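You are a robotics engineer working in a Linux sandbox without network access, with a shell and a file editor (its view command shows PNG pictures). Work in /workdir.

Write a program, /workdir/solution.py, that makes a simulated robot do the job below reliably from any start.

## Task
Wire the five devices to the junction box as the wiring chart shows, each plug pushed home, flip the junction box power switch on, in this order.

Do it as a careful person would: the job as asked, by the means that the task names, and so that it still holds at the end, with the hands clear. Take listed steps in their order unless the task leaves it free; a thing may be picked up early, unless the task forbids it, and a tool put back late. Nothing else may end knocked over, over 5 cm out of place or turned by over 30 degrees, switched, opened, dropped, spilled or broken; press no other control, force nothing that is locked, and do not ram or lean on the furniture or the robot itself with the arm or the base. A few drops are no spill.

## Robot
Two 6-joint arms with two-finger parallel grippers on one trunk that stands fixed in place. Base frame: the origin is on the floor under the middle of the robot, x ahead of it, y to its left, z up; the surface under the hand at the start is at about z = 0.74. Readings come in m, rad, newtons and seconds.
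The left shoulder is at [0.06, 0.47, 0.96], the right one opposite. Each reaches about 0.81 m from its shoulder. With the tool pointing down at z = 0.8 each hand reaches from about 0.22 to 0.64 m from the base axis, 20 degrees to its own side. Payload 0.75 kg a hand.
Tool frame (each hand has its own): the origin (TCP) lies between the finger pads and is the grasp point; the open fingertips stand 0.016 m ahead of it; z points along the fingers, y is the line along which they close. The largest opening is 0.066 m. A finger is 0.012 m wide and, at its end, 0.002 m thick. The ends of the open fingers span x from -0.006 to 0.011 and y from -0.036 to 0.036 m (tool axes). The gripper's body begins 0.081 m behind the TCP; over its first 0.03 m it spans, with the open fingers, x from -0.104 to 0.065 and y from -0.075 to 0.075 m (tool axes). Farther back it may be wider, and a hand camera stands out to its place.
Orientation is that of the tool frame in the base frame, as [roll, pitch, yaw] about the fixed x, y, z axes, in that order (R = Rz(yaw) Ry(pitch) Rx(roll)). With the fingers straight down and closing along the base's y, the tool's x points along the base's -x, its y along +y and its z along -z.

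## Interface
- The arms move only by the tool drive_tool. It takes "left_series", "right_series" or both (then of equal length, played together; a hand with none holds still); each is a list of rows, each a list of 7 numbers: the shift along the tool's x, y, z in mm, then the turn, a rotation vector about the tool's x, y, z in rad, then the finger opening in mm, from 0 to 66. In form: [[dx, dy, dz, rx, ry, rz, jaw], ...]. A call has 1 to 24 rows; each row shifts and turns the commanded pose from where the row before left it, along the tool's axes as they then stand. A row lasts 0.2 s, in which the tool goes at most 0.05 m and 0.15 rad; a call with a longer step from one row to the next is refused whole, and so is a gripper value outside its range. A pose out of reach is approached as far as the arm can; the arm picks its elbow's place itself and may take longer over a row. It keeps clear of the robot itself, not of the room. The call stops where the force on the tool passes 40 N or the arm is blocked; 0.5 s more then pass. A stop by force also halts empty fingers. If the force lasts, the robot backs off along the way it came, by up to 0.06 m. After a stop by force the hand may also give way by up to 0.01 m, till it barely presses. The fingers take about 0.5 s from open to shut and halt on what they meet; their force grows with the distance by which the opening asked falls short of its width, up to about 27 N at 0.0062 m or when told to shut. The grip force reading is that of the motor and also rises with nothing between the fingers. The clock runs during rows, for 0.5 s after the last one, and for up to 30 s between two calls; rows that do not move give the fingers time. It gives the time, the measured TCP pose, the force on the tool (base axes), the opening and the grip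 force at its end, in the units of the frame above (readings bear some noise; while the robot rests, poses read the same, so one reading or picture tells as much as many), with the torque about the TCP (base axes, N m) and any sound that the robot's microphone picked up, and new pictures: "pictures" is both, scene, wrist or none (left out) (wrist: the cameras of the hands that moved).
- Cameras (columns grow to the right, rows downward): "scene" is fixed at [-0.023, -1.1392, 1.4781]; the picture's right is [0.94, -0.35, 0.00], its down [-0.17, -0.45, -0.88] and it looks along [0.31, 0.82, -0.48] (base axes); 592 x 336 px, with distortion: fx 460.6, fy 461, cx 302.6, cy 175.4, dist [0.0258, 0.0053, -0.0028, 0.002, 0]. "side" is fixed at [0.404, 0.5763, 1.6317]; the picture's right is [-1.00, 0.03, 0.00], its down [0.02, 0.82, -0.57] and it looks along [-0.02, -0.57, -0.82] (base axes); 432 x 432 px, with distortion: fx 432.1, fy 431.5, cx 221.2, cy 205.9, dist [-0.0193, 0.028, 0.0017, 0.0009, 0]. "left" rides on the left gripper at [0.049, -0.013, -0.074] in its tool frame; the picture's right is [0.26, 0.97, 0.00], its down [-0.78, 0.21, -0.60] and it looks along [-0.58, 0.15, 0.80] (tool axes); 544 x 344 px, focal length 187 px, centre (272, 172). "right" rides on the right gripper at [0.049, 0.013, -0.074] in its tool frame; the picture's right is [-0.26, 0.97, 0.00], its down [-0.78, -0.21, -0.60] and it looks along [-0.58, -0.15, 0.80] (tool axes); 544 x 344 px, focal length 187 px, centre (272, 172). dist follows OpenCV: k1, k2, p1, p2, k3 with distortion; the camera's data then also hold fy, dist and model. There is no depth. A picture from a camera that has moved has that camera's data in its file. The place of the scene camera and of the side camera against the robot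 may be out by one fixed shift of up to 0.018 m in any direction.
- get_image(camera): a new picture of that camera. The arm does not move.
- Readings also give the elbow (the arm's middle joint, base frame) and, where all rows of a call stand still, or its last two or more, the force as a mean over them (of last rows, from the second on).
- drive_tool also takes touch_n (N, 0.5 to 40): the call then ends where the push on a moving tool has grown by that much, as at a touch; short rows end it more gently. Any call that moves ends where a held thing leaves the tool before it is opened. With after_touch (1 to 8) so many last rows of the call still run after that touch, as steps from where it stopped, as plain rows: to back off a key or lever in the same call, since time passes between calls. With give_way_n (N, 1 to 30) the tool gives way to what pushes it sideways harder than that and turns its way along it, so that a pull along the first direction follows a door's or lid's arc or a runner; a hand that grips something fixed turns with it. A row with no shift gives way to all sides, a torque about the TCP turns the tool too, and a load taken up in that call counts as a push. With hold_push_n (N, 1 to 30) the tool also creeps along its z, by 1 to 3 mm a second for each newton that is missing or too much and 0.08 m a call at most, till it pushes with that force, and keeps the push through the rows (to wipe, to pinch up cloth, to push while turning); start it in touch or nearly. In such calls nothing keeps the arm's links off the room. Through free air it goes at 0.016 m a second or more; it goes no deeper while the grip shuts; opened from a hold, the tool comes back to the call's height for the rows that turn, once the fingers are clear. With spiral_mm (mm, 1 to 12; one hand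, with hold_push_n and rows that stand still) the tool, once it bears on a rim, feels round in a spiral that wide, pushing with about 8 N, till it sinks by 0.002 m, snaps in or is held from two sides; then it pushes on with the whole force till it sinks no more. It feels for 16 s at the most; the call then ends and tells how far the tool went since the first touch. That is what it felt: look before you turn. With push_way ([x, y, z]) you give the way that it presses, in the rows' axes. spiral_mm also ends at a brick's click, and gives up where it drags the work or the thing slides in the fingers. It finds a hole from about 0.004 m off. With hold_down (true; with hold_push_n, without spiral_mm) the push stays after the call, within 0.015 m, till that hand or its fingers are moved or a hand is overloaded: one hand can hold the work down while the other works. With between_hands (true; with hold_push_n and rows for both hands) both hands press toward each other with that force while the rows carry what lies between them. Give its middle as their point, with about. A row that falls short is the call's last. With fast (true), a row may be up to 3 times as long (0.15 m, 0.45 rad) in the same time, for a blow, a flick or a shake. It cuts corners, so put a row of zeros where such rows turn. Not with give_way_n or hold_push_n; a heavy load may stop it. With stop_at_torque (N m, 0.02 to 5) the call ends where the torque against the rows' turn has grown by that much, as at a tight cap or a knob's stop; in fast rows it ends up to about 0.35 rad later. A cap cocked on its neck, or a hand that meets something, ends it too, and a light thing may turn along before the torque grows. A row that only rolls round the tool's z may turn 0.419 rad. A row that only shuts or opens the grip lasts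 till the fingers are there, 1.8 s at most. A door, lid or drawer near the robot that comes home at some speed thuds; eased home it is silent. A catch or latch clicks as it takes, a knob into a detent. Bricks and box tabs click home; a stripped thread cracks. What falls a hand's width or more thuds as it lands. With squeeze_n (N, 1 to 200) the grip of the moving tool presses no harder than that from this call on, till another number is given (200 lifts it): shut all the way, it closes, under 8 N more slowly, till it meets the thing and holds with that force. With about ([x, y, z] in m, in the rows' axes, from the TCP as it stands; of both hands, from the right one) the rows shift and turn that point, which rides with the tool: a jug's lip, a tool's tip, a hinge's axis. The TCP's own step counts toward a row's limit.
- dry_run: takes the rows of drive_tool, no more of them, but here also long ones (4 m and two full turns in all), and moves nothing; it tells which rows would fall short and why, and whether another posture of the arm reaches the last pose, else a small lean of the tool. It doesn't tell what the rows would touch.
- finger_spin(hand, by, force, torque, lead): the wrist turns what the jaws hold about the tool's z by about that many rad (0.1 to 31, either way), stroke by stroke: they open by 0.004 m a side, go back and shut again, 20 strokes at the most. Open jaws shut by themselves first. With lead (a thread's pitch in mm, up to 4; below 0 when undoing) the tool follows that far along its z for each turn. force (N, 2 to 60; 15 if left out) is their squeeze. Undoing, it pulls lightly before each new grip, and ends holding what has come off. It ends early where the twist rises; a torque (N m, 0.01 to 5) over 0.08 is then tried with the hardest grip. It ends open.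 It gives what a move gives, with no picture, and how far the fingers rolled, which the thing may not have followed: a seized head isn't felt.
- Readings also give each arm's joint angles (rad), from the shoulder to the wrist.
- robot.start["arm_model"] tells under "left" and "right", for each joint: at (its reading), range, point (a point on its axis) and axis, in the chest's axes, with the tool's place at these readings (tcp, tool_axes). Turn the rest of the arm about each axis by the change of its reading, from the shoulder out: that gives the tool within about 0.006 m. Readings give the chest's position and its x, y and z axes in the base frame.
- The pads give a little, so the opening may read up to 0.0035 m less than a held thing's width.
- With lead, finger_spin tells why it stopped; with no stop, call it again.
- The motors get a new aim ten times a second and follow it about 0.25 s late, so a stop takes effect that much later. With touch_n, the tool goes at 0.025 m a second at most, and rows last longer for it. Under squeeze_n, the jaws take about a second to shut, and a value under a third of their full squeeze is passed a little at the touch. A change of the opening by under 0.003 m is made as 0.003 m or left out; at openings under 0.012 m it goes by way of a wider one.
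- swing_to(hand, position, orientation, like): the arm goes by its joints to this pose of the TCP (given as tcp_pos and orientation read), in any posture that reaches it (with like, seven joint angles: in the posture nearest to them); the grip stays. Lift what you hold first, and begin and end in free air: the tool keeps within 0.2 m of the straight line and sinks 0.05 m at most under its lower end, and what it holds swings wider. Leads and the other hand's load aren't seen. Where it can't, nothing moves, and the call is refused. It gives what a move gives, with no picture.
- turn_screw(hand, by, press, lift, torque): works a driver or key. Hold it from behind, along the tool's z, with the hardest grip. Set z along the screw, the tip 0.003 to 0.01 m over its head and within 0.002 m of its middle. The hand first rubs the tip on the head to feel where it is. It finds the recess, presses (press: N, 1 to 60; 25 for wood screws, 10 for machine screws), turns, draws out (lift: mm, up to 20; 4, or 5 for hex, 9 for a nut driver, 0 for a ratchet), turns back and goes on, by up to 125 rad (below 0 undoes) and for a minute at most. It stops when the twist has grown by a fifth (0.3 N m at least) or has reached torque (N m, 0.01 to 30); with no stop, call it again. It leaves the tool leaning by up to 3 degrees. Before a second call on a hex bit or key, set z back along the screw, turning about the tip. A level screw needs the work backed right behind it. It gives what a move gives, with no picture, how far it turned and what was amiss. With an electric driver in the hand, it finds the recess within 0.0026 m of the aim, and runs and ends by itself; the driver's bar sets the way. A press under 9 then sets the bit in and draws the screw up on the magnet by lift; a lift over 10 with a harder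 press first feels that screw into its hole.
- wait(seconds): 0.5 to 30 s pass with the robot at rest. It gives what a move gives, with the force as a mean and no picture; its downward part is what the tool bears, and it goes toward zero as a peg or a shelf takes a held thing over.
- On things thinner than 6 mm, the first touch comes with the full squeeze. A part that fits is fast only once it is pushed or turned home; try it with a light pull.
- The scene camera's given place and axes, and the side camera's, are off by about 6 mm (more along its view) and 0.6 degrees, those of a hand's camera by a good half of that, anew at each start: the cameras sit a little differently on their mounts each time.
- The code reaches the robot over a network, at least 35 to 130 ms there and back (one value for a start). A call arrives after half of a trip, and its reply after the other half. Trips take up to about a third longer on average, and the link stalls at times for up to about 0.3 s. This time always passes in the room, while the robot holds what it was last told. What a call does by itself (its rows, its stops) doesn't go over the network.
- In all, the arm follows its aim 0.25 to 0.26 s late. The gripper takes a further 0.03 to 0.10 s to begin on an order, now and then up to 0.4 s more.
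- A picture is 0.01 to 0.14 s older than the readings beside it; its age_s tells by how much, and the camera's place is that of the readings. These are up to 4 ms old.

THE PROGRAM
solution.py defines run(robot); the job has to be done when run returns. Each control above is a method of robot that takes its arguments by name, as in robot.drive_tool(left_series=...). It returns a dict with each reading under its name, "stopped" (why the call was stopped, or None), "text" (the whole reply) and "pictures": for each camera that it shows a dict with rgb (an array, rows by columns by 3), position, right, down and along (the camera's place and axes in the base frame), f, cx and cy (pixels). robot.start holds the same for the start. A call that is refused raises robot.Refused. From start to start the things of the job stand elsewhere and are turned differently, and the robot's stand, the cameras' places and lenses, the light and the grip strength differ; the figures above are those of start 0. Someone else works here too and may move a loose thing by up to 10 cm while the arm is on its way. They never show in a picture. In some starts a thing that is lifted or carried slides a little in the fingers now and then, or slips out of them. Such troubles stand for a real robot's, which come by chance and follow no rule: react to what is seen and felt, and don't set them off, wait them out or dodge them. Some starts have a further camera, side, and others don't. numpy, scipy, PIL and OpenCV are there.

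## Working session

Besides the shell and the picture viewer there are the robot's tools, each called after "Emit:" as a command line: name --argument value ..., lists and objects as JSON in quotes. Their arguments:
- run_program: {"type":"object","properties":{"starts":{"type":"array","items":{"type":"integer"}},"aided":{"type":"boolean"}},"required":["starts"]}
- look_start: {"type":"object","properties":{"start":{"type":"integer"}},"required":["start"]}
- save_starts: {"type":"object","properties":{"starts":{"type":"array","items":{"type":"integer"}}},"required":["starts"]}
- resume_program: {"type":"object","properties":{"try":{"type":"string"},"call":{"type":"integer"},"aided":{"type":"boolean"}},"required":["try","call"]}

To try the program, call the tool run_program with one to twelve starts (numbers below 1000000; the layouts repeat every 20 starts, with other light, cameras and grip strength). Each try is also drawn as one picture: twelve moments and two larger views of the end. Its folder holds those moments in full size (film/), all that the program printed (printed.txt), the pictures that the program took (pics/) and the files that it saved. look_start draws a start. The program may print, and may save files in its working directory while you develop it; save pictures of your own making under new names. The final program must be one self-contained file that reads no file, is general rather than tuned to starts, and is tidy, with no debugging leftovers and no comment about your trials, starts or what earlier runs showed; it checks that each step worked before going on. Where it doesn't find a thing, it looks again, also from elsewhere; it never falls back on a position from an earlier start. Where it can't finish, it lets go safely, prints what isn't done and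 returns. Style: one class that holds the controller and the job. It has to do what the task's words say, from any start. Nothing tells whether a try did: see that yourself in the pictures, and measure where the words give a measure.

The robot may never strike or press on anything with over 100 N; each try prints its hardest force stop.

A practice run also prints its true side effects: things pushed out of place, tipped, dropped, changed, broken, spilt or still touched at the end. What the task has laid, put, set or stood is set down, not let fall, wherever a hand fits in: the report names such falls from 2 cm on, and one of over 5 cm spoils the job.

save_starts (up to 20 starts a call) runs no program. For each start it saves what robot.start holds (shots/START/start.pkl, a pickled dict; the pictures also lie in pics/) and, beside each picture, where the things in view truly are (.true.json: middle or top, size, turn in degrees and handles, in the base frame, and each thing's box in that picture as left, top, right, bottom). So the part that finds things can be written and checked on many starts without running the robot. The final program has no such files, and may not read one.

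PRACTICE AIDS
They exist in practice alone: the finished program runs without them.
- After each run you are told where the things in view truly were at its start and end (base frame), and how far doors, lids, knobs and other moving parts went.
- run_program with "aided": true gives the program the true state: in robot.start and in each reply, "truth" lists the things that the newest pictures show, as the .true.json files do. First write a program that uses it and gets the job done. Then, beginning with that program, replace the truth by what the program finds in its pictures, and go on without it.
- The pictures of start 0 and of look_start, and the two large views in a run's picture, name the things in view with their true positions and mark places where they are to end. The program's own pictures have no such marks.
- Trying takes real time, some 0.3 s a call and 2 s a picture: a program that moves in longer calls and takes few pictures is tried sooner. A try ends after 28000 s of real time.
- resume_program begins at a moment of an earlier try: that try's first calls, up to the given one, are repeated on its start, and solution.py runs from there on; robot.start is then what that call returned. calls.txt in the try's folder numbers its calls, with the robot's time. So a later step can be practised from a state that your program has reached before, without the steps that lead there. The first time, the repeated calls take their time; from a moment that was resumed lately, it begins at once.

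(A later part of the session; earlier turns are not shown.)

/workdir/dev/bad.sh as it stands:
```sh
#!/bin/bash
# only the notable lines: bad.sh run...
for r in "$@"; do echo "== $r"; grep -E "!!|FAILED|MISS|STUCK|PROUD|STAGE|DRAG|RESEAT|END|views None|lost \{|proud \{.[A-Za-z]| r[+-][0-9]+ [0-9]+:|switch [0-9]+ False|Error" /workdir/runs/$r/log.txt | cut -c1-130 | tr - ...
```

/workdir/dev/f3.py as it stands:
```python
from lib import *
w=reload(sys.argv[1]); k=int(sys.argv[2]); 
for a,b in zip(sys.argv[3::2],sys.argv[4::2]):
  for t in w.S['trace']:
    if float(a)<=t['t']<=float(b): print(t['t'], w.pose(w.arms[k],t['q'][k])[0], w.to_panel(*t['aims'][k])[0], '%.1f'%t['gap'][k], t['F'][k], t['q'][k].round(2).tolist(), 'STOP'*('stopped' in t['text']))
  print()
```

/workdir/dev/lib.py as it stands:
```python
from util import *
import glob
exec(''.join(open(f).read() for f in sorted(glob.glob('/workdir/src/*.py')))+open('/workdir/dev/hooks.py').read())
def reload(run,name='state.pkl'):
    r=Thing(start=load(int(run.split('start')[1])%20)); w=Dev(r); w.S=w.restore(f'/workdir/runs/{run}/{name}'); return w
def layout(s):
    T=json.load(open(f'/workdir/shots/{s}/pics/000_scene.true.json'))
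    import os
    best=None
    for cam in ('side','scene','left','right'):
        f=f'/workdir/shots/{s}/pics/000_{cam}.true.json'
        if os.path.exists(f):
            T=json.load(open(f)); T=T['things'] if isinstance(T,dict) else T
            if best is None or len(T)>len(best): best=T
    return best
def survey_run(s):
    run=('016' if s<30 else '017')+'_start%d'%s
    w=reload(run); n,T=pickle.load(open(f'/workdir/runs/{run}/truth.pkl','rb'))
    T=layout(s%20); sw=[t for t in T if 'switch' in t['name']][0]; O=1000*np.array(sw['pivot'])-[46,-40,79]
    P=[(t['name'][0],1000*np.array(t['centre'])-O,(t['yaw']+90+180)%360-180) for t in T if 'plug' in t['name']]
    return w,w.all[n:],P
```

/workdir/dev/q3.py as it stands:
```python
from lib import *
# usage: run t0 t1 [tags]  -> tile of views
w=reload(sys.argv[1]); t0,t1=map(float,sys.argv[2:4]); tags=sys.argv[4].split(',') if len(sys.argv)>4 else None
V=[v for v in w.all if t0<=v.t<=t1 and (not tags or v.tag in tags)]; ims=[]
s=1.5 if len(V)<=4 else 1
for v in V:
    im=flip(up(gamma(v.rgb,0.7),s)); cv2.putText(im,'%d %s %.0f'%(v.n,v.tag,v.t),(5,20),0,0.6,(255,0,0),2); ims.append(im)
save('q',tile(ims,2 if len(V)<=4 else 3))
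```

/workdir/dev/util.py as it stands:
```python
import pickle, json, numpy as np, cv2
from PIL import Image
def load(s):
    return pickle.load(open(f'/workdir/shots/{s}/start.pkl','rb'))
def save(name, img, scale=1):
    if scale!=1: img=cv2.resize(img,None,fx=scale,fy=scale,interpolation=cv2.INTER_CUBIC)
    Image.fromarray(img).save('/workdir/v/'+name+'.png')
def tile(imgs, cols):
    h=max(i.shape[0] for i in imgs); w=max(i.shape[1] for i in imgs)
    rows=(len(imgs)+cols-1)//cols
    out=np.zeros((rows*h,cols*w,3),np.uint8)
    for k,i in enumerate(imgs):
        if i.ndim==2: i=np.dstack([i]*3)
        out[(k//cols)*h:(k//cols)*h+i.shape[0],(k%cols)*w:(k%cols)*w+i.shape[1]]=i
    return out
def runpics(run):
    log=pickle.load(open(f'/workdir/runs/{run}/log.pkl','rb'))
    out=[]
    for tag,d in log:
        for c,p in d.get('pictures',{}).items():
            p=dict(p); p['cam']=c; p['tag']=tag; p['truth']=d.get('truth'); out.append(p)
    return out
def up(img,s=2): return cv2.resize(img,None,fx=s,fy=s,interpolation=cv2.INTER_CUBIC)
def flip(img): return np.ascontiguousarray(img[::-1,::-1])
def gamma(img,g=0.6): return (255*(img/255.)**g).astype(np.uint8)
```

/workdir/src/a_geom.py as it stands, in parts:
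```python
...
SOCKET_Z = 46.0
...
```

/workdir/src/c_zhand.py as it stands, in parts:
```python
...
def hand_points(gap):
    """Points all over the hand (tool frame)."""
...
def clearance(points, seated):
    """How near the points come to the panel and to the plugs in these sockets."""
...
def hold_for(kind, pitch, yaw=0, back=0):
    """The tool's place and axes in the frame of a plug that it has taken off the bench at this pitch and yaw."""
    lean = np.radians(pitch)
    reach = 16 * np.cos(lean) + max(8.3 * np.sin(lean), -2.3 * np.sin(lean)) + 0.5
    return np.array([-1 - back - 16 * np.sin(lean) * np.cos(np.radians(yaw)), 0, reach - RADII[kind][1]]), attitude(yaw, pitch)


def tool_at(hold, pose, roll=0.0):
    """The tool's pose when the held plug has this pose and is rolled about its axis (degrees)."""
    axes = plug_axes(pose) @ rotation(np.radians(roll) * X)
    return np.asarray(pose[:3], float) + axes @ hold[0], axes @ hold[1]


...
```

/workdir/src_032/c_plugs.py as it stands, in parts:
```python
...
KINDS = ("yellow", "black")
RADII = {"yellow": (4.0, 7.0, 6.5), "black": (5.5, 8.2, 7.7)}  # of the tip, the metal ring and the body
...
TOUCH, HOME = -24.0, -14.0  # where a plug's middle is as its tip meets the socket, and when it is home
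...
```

```bash
cd /workdir/dev; ./bad.sh 037_start{74,76,78,79,84}; grep -A8 "CONNECT X5" ../runs/037_start79/log.txt | cut -c1-170 | tail -14;  ./bad.sh 037_start80 | head -60
```

```text
== 037_start74
 445 #327 !! shove stopped in row 3 (left hand): the arm was blocked; the commanded pose is now the measured one 
 448 #329 !! shove stopped in row 3 (left hand): the arm was blocked; the commanded pose is now the measured one snap
 449 #330 push n2 t-2.4 4:-0.4 8:0.6 13:2.6 18:3.3/-1 22:3.4/-1 26:5.1 r-4 26:6.7/1 16:6.9/1 SNAP
 689 #515 END [] real 779 []
== 037_start76
 174 #124 push n4 t0.1 4:1.5 8:2.9 13:4.3 18:5.1 22:5.6 26:7.7 r-4 26:7.7 r+8 26:8.2/-1 16:8.3/-1 SNAP
 324 #240 STAGE (-90,102,8 h-11 r0)
 395 #290 push n2 t-2.1 4:-0.7 8:0.2 13:1.1 18:1.7 22:2.5 26:3.3 r-4 26:3.8/2 r+8 26:2.5/-2 r-12 26:4.4/3 r+16 26:1.0/-4 r-8 
 644 #477 push n6 t-1.5 4:-0.2 8:0.6 13:1.3 18:2.4 22:3.0 26:3.9/-1 r-4 26:5.7/1 r+8 26:4.4/-2 r-12 26:7.0/3 r+16 26:4.0/-3 r
 682 #505 END [] real 788 []
== 037_start78
 287 #208 push n2 t0.1 4:1.7 8:3.0 13:3.6/-1 18:4.5 22:4.7 26:5.5 r-4 26:6.3/1 r+8 26:6.4/-2 r-12 26:8.8/2 r+16 26:6.2/-3 r-8
 487 #363 STAGE (-107,328,11 h-33 r-0)
 509 #373 FAILED shift
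 509 #373 FAILED X2
 513 #377 STAGE (-108,327,7 h-33 r0)
 533 #387 FAILED shift
 533 #387 FAILED X2
 537 #391 STAGE (-181,207,8 h-71 r0)
 759 #551 END [] real 932 []
== 037_start79
 346 #234 !! let_go stopped in row 2 (left hand): the held thing left the tool; the commanded pose is now the measured one 
 349 #236 FAILED shift
 697 #483 push n2 t-2.0 4:-0.9 8:0.3 13:1.7 18:1.8/1 22:2.5 26:5.0 r-4 26:5.4/2 r+8 26:4.8/-2 r-12 26:7.2/1 r+8 
 760 #534 STAGE (-99,-308,7 h-2 r0)
 994 #711 END [] real 1130 []
== 037_start84
 416 #306 push n4 t1.5 4:2.0 8:3.3 13:4.4 18:4.9 22:5.1 26:5.4 r-4 26:6.8/2 r+8 26:5.5/-1 r-12 26:7.2/3 r+16 26:5.0/-2 r-8 
 562 #419 MISS 2 [-8. 0.5 -0.5] 4:0.3/-2 8:0.5/-2 13:1.1/-1 [ 1.1 -1.4 -1.1]
 576 #433 MISS 8 [-4.1 -0.5 -0.4] 4:0.3/-1 8:0.4/-1 13:0.8/-2 [ 0.8 -1.7 -1.5]
 689 #525 STAGE (38,304,7 h25 r0)
 717 #543 STAGE (-79,322,7 h9 r0)
 827 #630 END [] real 939 []
  658 #457 CONNECT X5 (-158,112,8 h3 r0)
  672 #465     take left 20  [-3.7  0.  10.6] tcp [-161.3  109.6   18.8] gap 15.0 F [-2.9  2.1  5.8]
  697 #483     push n2 t-2.0 4:-0.9 8:0.3 13:1.7 18:1.8/1 22:2.5 26:5.0 r-4 26:5.4/2 r+8 26:4.8/-2 r-12 26:7.2/1 r+8 
  703 #488     push 16:-11.7 SNAP
  716 #500 survey 4 views ['y (-101,-410,7 h-2 r0) (-95,-308,7 h-1 r0) 0.66', 'y (-99,430,7 h2 r0) (-101,535,7 h5 r0) 0.74', 'b X5 (-151,156,8 h75 r0) 0.50'] min 0.70
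  716 #500 CONNECT gripper valve (-151,156,8 h75 r0)
  729 #508     take left 20  [-5.7  0.  10.6] tcp [-153.8  150.5   18.8] gap 15.2 F [-4.5  1.4  9.9]
  745 #520     push n2 t1.4 4:3.6 8:4.9 13:7.8 18:9.5 16:9.7 SNAP
  760 #534 survey 5 views ['y (-101,-408,7 h-1 r0) (-99,-308,7 h-2 r0) 0.70', 'y (-102,433,7 h2 r0) (-103,537,7 h4 r0) 0.74'] min 0.73
== 037_start80
 579 #441 STAGE (-74,-314,7 h1 r0)
 608 #460 STAGE (-126,-317,7 h-16 r0)
 693 #517 FAILED X3
 706 #528 !! take stopped in row 2 (right hand): the force on the tool passed its limit at 40 N (the readings are from after t
 709 #531 FAILED X3
 742 #558 MISS 8 [-8.4 3.5 -0.8] 4:-8.3/-1 8:-8.0/-2 13:-7.3 [-7.3 0.9 -0.7]
 750 #567 MISS 4 [-7.2 0.3 0.2] 4:-6.9/-2 8:-6.8/-3 13:-6.2/-1 [-6.2 1.2 -1.2]
 763 #580 MISS 8 [-4. -0.2 -0.8] 4:-3.2/-2 8:-2.5/-3 13:-2.4/-3 [-2.4 -0.2 -2.7]
 772 #589 MISS 4 [-5.7 0.7 -0.5] 4:-6.0/-2 8:-5.7/-3 13:-5.2/-2 [-5.2 1.7 -2. ]
 781 #598 MISS 4 [-5.2 0.4 0.3] 4:-4.9 8:-4.8/-1 13:-4.7/-1 [-4.7 1.3 -1.5]
 787 #605 MISS 2 [-5.1 -0.8 -0.2] 4:-4.8/-1 8:-4.9/-2 13:-4.9/-2 [-4.9 0.8 -1.5]
 794 #612 MISS 2 [-3.4 -0.3 0.5] 4:-2.3 8:-1.2 13:-1.1 [-1.1 -0.3 0.1]
 804 #619 FAILED X3
 864 #658 !! carry pop
 869 #662 FAILED X3
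 885 #672 seats 4 views; lost {'X2'} proud {}
 916 #700 STAGE (-26,-146,37 h-29 r-10)
 935 #706 !! drag pop
 938 #709 DRAG 9
 938 #709 FAILED shift
 938 #709 FAILED X3
 954 #719 seats 4 views; lost {'cylinder switch'} proud {}
 1002 #746 MISS 4 [-4.4 0.1 -0.4] 4:-3.6/-3 8:-3.7/-4 13:-1.8/-1 [-1.8 -0.1 -1.1]
 1010 #755 MISS 4 [-4. -0.2 0.3] 4:-3.4 8:-3.3/-2 13:-3.4/-1 [-3.4 1.5 -1.5]
 1070 #802 STAGE (-44,-138,7 h-50 r0)
 1101 #812 DRAG 10
 1101 #812 FAILED shift
 1101 #812 FAILED cylinder switch
 1148 #845 STAGE (-44,-141,7 h-46 r0)
 1175 #855 DRAG 10
 1175 #855 FAILED shift
 1175 #855 FAILED cylinder switch
 1263 #910 MISS 6 [-4.2 0. 0.3] 4:1.1 8:1.3 13:1.0 [1. 2.5 0. ]
 1271 #919 MISS 2 [-4.4 0.2 -0.2] 4:3.1 8:3.5 13:3.7 [ 3.7 2.1 -0.6]
 1279 #927 MISS 2 [-4.3 0.5 0.2] 4:0.1/-3 8:0.0/-5 13:0.3/-3 [ 0.3 1. -2.7]
 1288 #937 MISS 4 [-3.6 -0.2 0.4] 4:0.8 8:0.5/-1 13:0.4/-1 [ 0.4 1.6 -1. ]
 1297 #946 MISS 2 [-4.6 -0.3 0. ] 4:0.8/-1 8:0.9/-2 13:2.6/3 [2.6 2.3 2.7]
 1320 #965 push n2 t-0.3 4:2.7 8:3.3 13:3.9 18:4.9 22:5.7 26:5.7 r+4 26:4.6/-3 r-8 26:7.5/3 r+12 26:5.8/-4 r-16 26:9.9/4 r+8 
 1336 #980 FAILED cylinder switch
 1355 #994 seats 6 views; lost {'cylinder switch'} proud {}
 1434 #1049 push n4 t0.9 4:0.9/-3 8:1.0/-3 13:3.3/2 18:3.4/1 22:4.2 26:8.3/2 r-4 26:17.8/4 r+4 
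 1450 #1064 FAILED cylinder switch
 1466 #1074 seats 4 views; lost {'cylinder switch'} proud {}
 1491 #1094 STAGE (-43,-136,7 h-22 r0)
 1501 #1096 FAILED shift
 1501 #1096 FAILED cylinder switch
 1545 #1129 MISS 4 [-3.8 0.1 -0.7] 4:1.0/-3 8:0.7/-5 13:9.9/11 [ 9.9 0.6 10.8]
 1578 #1162 FAILED cylinder switch
 1594 #1172 seats 4 views; lost {'cylinder switch'} proud {}
 1630 #1194 FAILED cylinder switch
 1702 #1244 MISS 6 [-4.2 -0.1 -0.2] 4:-0.4/-1 8:-0.4/-2 13:5.7/7 [5.7 0.6 7.5]
 1728 #1270 FAILED cylinder switch
 1744 #1280 seats 4 views; lost {'cylinder switch'} proud {}
 1802 #1319 MISS 4 [-4.5 0.5 -0.2] 4:-0.0/-3 8:-0.2/-4 13:5.7/6 [ 5.7 -0.8 6.4]
 1831 #1348 FAILED cylinder switch
 1847 #1358 seats 4 views; lost {'cylinder switch'} proud {}
 1895 #1391 STAGE (-32,-160,11 h-7 r-21)
 2082 #1501 STAGE (-48,8,37 h-0 r12)
 2109 #1510 DRAG 9
```

View /workdir/runs/037_start80/film.png

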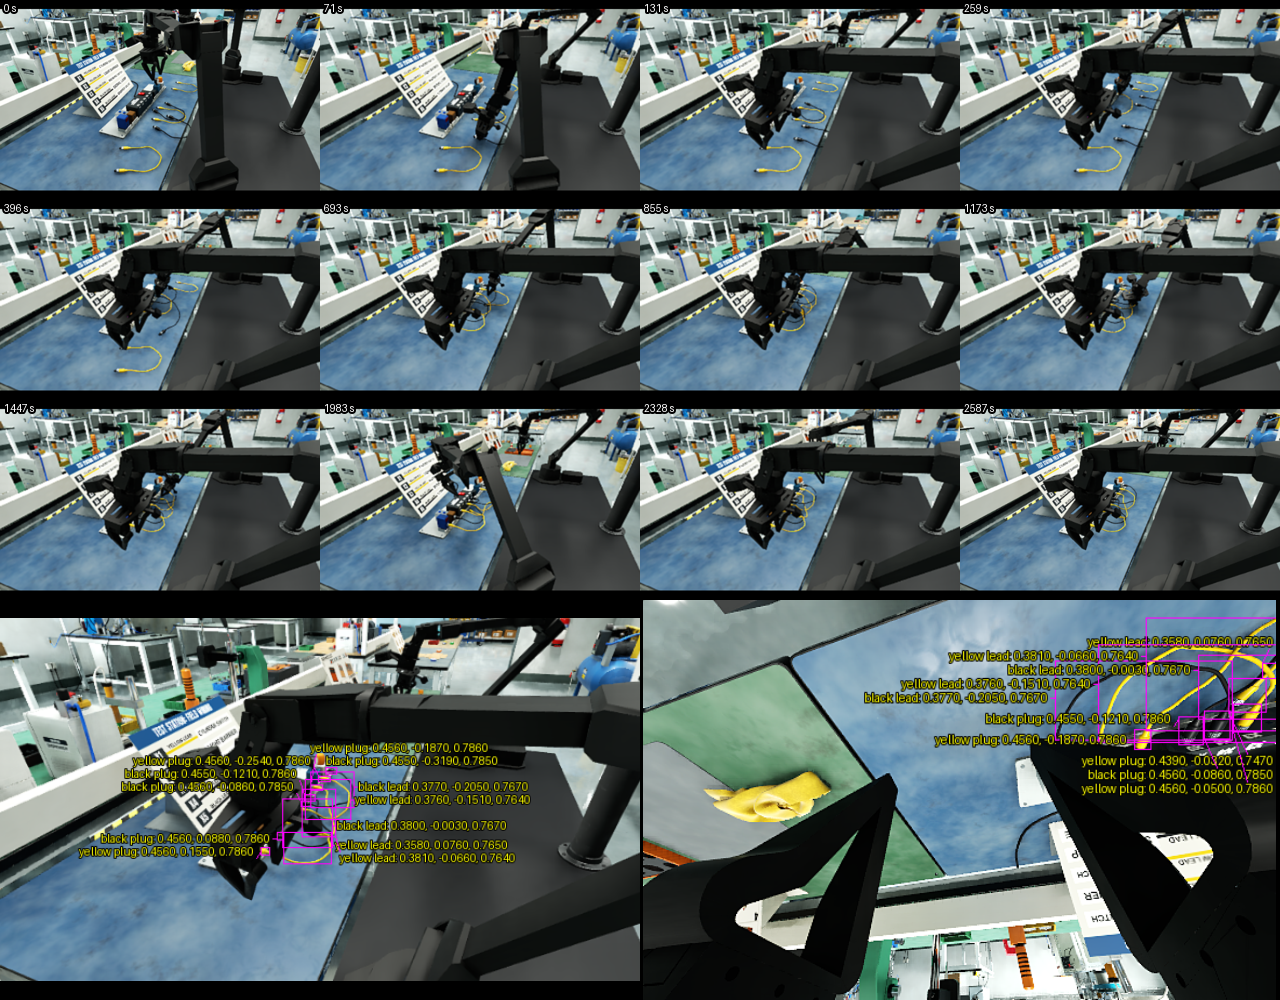

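```bash
cd /workdir/dev; awk '$1>=570 && $1<=940' ../runs/037_start80/log.txt | grep -v MISS | cut -c1-190 | tr -s ' '; python3 rp.py 037_start80 579,645,681,700
```

```text
 579 #441 survey 4 views ['y (-71,-430,7 h-0 r0) (-74,-314,7 h1 r0) 0.81'] min 0.78
 579 #441 CONNECT X3 (-74,-314,7 h1 r0)
 579 #441 STAGE (-74,-314,7 h1 r0)
 592 #448 take right 10 [-3.6 0. 9.9] tcp [ -76.2 -312.3 16.7] gap 12.0 F [-3.7 -1. 7.4]
 592 #448 LAY (-170,-130,7 h0 r0)
 608 #460 survey 3 views ['y (-126,-317,7 h-16 r0) (-167,-134,7 h21 r0) 0.88'] min 0.86
 608 #460 CONNECT pressure switch (-126,-317,7 h-16 r0)
 608 #460 STAGE (-126,-317,7 h-16 r0)
 627 #467 take right 10 [-3.4 0. 9.9] tcp [-127.9 -312.5 16.6] gap 12.0 F [-5.4 -1.9 15.3]
 627 #467 LAY (-155,-190,7 h-60 r0)
 644 #477 survey 2 views ['y (-155,-191,7 h-38 r0) (-140,-117,7 h-63 r0) 0.82'] min 0.84
 644 #477 CONNECT pressure switch (-155,-191,7 h-38 r0)
 654 #484 take right 20 [-6.8 0. 10.8] tcp [-160.6 -182.8 17.8] gap 12.0 F [-3.7 -3.3 10.1]
 672 #500 push n4 t1.2 4:2.3 8:3.4 13:4.0 18:4.7 22:6.8 26:9.3 16:9.3 SNAP
 680 #507 survey 2 views ['y pressure switch (-100,-104,7 h14 r0) 0.77'] min 0.76
 680 #507 CONNECT X3 (-100,-104,7 h14 r0)
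 693 #517 take right 20 None tcp [-98.1 -97.8 87.5] gap 20.0 F [ 0.8 0.9 -1.3]
 693 #517 FAILED X3
 696 #521 survey 2 views ['y pressure switch (-99,-90,7 h25 r0) 0.85'] min 0.76
 696 #521 CONNECT X3 (-99,-90,7 h25 r0)
 706 #528 !! take stopped in row 2 (right hand): the force on the tool passed its limit at 40 N (the readings are from after the stop); the commande 
 709 #531 take right 20 None tcp [-95.2 -86.9 83.6] gap 20.2 F [-0.6 -0.3 -1.8]
 709 #531 FAILED X3
 715 #537 survey 2 views ['y pressure switch (-113,-52,7 h43 r0) 0.88'] min 0.70
 715 #537 CONNECT X3 (-113,-52,7 h43 r0)
 724 #544 take right 15 [-0.8 0. 14.1] tcp [-113. -48.6 21.1] gap 12.0 F [-2.9 -3.3 8.2]
 795 #613 LAY (-185,-40,7 h0 r0)
 804 #619 FAILED X3
 842 #649 survey 14 views ['y pressure switch (-25,36,45 h1 r5) 0.00'] min 0.60
 842 #649 CONNECT X3 (-25,36,45 h1 r5)
 861 #657 take right 15 [-4.5 0. 10.3] tcp [-51.6 27.3 59. ] gap 2.3 F [15.2 8.8 -4.9]
 864 #658 !! carry pop
 865 #659 LAY (-185,-40,7 h0 r0)
 869 #662 FAILED X3
 885 #672 seats 4 views; lost {'X2'} proud {}
 916 #700 survey 13 views ['y pressure switch (-26,-146,37 h-29 r-10) 0.42', 'y light barrier (-51,-0,7 h-44 r0) 0.64'] min 0.60
 916 #700 CONNECT X3 (-26,-146,37 h-29 r-10)
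 916 #700 STAGE (-26,-146,37 h-29 r-10)
 935 #706 !! drag pop
 938 #709 DRAG 9
 938 #709 FAILED shift
 938 #709 FAILED X3
4 views ['y(-71,-430,7 h-0 r0)0.80', 'y(-74,-314,7 h1 r0)0.78']
['y (-71,-430,7 h-0 r0) (-74,-314,7 h1 r0) 0.81']
above set() plan 0 X3 [-480, -440, -400, -360, -320, -280]
2 views ['y(-155,-191,7 h-38 r0)0.86', 'y(-140,-117,7 h-63 r0)0.84', 'b(-32,-293,46 h-46 r-18)0.71', 'b(-30,-255,40 h25 r-36)0.71']
['y (-155,-191,7 h-38 r0) (-140,-117,7 h-63 r0) 0.82']
above set() plan 0 X3 [-480, -440, -400, -360, -320, -280]
2 views ['y(-100,-104,7 h14 r0)0.76']
['y pressure switch (-100,-104,7 h14 r0) 0.77']
2 views ['y(-99,-90,7 h25 r0)0.76', 'b(-30,-256,38 h19 r-42)0.72']
['y pressure switch (-99,-90,7 h25 r0) 0.85']
```

View /workdir/dev/v/rp.png

```text
The path /workdir/dev/v/rp.png does not exist. Please provide a valid path.
```

```bash
cd /workdir/dev; python3 q3.py 037_start80 676 745 take,line_up; python3 f3.py 037_start80 1 684 726 | cut -c1-100
```

```text
685.2 [-106.4 -106.6   42.9] [-106.1 -117.1   46.1] 0.0 [0.7 0.2 0.5] [0.86, 0.46, 1.98, -0.38, 0.49
686.4 [-106.5 -106.2   41.5] [-106.1 -117.1   46.1] 17.0 [ 0.5  0.5 -0.1] [0.86, 0.47, 1.98, -0.4, 0
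688.0 [ -99.3 -100.7   27. ] [-100.5 -112.1   21.7] 17.3 [-2.2 -5.3 18.1] [0.86, 0.52, 1.97, -0.47, 
689.2 [-96.4 -98.   30.6] [-100.5 -112.1   21.7] 2.3 [-1.8 -3.1 18.7] [0.86, 0.51, 1.96, -0.48, 0.43
690.1 [-96.1 -98.6  31.4] [ -91.7 -106.6   39.1] 2.1 [-0.8 -1.   5.5] [0.86, 0.51, 1.96, -0.48, 0.43
691.2 [-96.3 -99.1  31.1] [ -91.7 -106.6   39.1] 20.0 [-0.7 -1.6  0.3] [0.86, 0.51, 1.96, -0.48, 0.4
692.6 [-98.1 -97.8  87.5] [ -95.7 -102.8  103. ] 20.0 [ 0.8  0.9 -1.3] [0.86, 0.37, 1.95, -0.36, 0.5
694.4 [-189.  -119.4  228.7] [-196.7 -117.6  245. ] 66.0 [ 0.2 -0.8 -1.6] [0.9, 0.08, 1.78, 0.09, 1.
696.2 [-190.2 -299.8  169.7] [-196.9 -294.   175.8] 66.0 [-0.3  0.5  0.5] [0.34, 0.06, 2.09, 0.24, 1
699.4 [-104.8  -93.2  112.9] [-105.7 -101.7  115.3] 0.0 [0.3 0.2 1.1] [0.84, 0.31, 1.93, -0.17, 0.61
701.9 [-105.4  -93.2   43. ] [-102.9 -104.    46.9] 0.0 [0.4 0.5 0.7] [0.84, 0.47, 1.97, -0.27, 0.42
703.0 [-105.9  -95.1   41.4] [-102.9 -104.    46.9] 17.0 [ 0.  -0.4  0.6] [0.84, 0.47, 1.97, -0.28, 
704.7 [-95.8 -86.4  28.2] [-96.  -98.   22.5] 17.3 [-2.7 -5.9 19. ] [0.84, 0.52, 1.95, -0.33, 0.37, 
705.8 [-92.  -86.3  31.2] [-96.  -98.   22.5] 3.2 [ 0.  -2.4  5.9] [0.83, 0.52, 1.94, -0.34, 0.36, 0
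706.5 [-91.7 -86.8  31.4] [-85.  -93.4  40.8] 3.2 [-0.8 -2.1  4. ] [0.83, 0.52, 1.94, -0.34, 0.37, 0
707.6 [-92.1 -87.1  29.9] [-85.  -93.4  40.8] 20.2 [-2.  -2.1  1.2] [0.83, 0.52, 1.94, -0.34, 0.37, 
709.0 [-95.2 -86.9  83.6] [-88.9 -89.9 103.4] 20.2 [-0.6 -0.3 -1.8] [0.84, 0.39, 1.93, -0.22, 0.51, 
710.4 [-96.7 -88.5 131.6] [-92.  -90.5 151.2] 66.0 [ 0.4  0.  -1.7] [0.84, 0.29, 1.89, -0.16, 0.66, 
711.2 [-95.6 -85.7 135.1] [-92.  -90.5 151.2] 66.0 [ 0.9  1.5 -1. ] [0.84, 0.29, 1.89, -0.15, 0.65, 
712.5 [-188.4 -119.9  228.9] [-196.7 -117.6  245. ] 66.0 [-0.5 -0.3 -1.5] [0.89, 0.08, 1.78, 0.09, 1
714.6 [ -10.2 -241.9  169.4] [ -10.1 -238.5  184.2] 66.0 [-3.6 -1.9  0.3] [0.32, 0.64, 1.17, 0.23, 1
717.8 [-116.3  -55.8  113.6] [-116.6  -62.   117.3] 0.0 [ 0.5 -0.5  0.8] [0.87, 0.38, 1.79, 0.03, 0.
720.1 [-116.5  -55.8   43.8] [-114.6  -63.2   48.4] 0.0 [1.2 0.1 0. ] [0.87, 0.53, 1.82, 0.01, 0.56,
721.2 [-115.8  -56.4   42.9] [-114.6  -63.2   48.4] 25.1 [ 0.1  0.3 -0.1] [0.87, 0.53, 1.83, 0.0, 0.
723.3 [-114.3  -50.7   20.8] [-108.6  -56.8   23.6] 24.8 [-3.6 -5.1 10.9] [0.87, 0.59, 1.81, 0.02, 0
724.5 [-113.   -48.6   21.1] [-108.6  -56.8   23.6] 12.0 [-2.9 -3.3  8.2] [0.87, 0.59, 1.81, 0.02, 0
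```

View /workdir/dev/v/q.png

```text
The path /workdir/dev/v/q.png does not exist. Please provide a valid path.
```

```bash
cd /workdir/dev; grep -n "def save" -A3 util.py; ls -t /workdir/v | head -3
```

```text
5:def save(name, img, scale=1):
6-    if scale!=1: img=cv2.resize(img,None,fx=scale,fy=scale,interpolation=cv2.INTER_CUBIC)
7-    Image.fromarray(img).save('/workdir/v/'+name+'.png')
8-def tile(imgs, cols):
q.png
rp.png
q1.png
```

View /workdir/v/q.png

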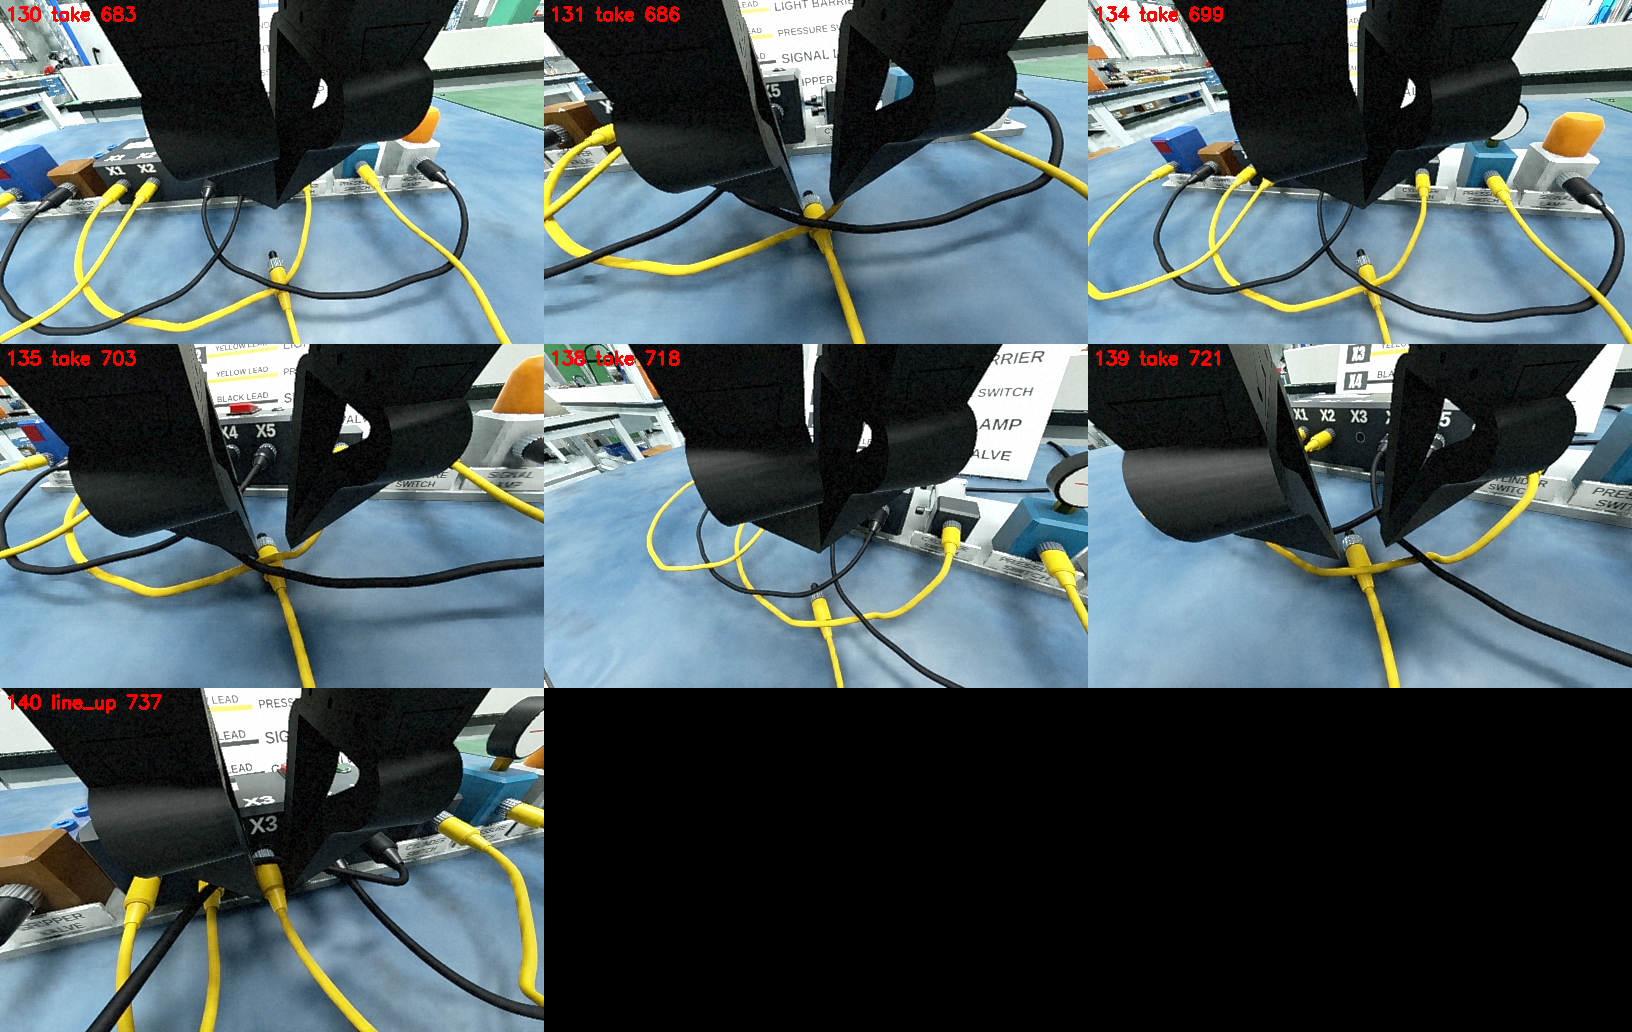

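```bash
cd /workdir/dev; python3 rp.py 037_start80 645,842,916 | cut -c1-250; python3 f3.py 037_start80 1 722 740 | cut -c1-80;  python3 f3.py 037_start80 1 793 805 | cut -c1-80; python3 - <<'E'
from lib import *
for pitch in (0,5,10,15,20):
    for kind in KINDS:
      print(pitch,kind,[round(float(clearance(hand_points(2*RADII[kind][2])@tool_at(hold_for(kind,pitch,back=b),(HOME,0,SOCKET_Z,0,0))[1].T+tool_at(hold_for(kind,pitch,back=b),(HOME,0,SOCKET_Z,0,0))[0],[])),1) for b in (0,5)],end='; ')
E
```

```text
2 views ['y(-155,-191,7 h-38 r0)0.86', 'y(-140,-117,7 h-63 r0)0.84', 'b(-32,-293,46 h-46 r-18)0.71', 'b(-30,-255,40 h25 r-36)0.71']
['y (-155,-191,7 h-38 r0) (-140,-117,7 h-63 r0) 0.82']
above set() plan 0 X3 [-480, -440, -400, -360, -320, -280]
14 views []
[]
13 views []
[]
723.3 [-114.3  -50.7   20.8] [-108.6  -56.8   23.6] 24.8 [-3.6 -5.1 10.9] [0.87,
724.5 [-113.   -48.6   21.1] [-108.6  -56.8   23.6] 12.0 [-2.9 -3.3  8.2] [0.87,
729.2 [-41.3  -1.1  80.6] [-36.1  -4.6  93.6] 12.0 [-2.9 -3.5 -1. ] [0.89, 0.77,
730.4 [-39.5  -0.2  58.9] [-38.9  -8.3  65.1] 12.0 [-0.2  0.7  1.3] [0.88, 0.8, 
731.5 [-32.9   0.6  57.8] [-24.5  -5.2  70. ] 12.0 [-4.6 -4.5  0.7] [0.87, 0.83,
732.4 [-37.4  -0.6  59.8] [-35.1  -4.1  82.5] 12.0 [ 2.5  2.6 -0.8] [0.88, 0.81,
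733.5 [-33.1   1.   58.8] [-21.   -6.2  72.1] 12.0 [-6.9 -5.2  0.6] [0.87, 0.82,
734.2 [-34.2  -1.4  60.8] [-31.5  -5.4  83.8] 12.0 [ 1.4  3.2 -0.1] [0.87, 0.81,
735.4 [-32.8   0.6  59.1] [-17.4  -7.5  73.3] 12.0 [-8.8 -5.4  1.5] [0.87, 0.83,
736.1 [-33.4  -1.5  61.7] [-28.6  -6.4  84.8] 12.0 [ 1.7  2.3 -0.9] [0.87, 0.81,
737.3 [-33.2   3.   59.5] [-14.5  -8.5  74.3] 12.0 [-11.   -5.2   2.2] [0.87, 0.
738.3 [-33.1   3.2  59.2] [-10.5 -11.5  75.1] 12.0 [-11.9  -5.7   2.4] [0.87, 0.
739.4 [-33.1   3.5  59.1] [-16.3  -7.7  74. ] 12.0 [-8.5 -3.   1.9] [0.87, 0.84,

793.8 [-25.9  -0.8  55.4] [ -9.1 -10.2  69.8] 12.0 [-10.   -8.2   5.8] [0.86, 0.
794.9 [-33.7  -5.   57.8] [-32.8  -7.9  80.3] 12.0 [ 2.2  3.9 -1.7] [0.87, 0.81,
798.4 [-184.2  -40.    80.4] [-185.5  -45.4   92.4] 12.0 [ 1.4  1.1 -1. ] [1.1, 
799.7 [-185.2  -41.5   30.7] [-187.2  -49.3   35.3] 12.0 [0.3 0.  1. ] [1.1, 0.5
800.7 [-185.2  -40.1   20.5] [-185.6  -47.    24.9] 12.0 [-0.9 -0.7  4.8] [1.1, 
801.4 [-185.2  -39.4   20.8] [-182.7  -46.    29.3] 12.0 [-0.4 -0.3  0.7] [1.1, 
802.6 [-184.8  -39.7   20.9] [-182.7  -46.    29.3] 40.9 [-0.6  0.1  0. ] [1.1, 
803.9 [-186.3  -40.1   75.4] [-186.2  -40.6   93.6] 40.9 [-0.4 -0.1 -1.1] [1.11,

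0 yellow [0.0, 0.0]; 0 black [0.0, 0.0]; 5 yellow [0.0, 0.0]; 5 black [0.0, 0.0]; 10 yellow [0.0, 2.6]; 10 black [0.0, 2.6]; 15 yellow [4.1, 9.1]; 15 black [4.1, 9.1]; 20 yellow [10.8, 15.8]; 20 black [10.8, 15.8]; 
```

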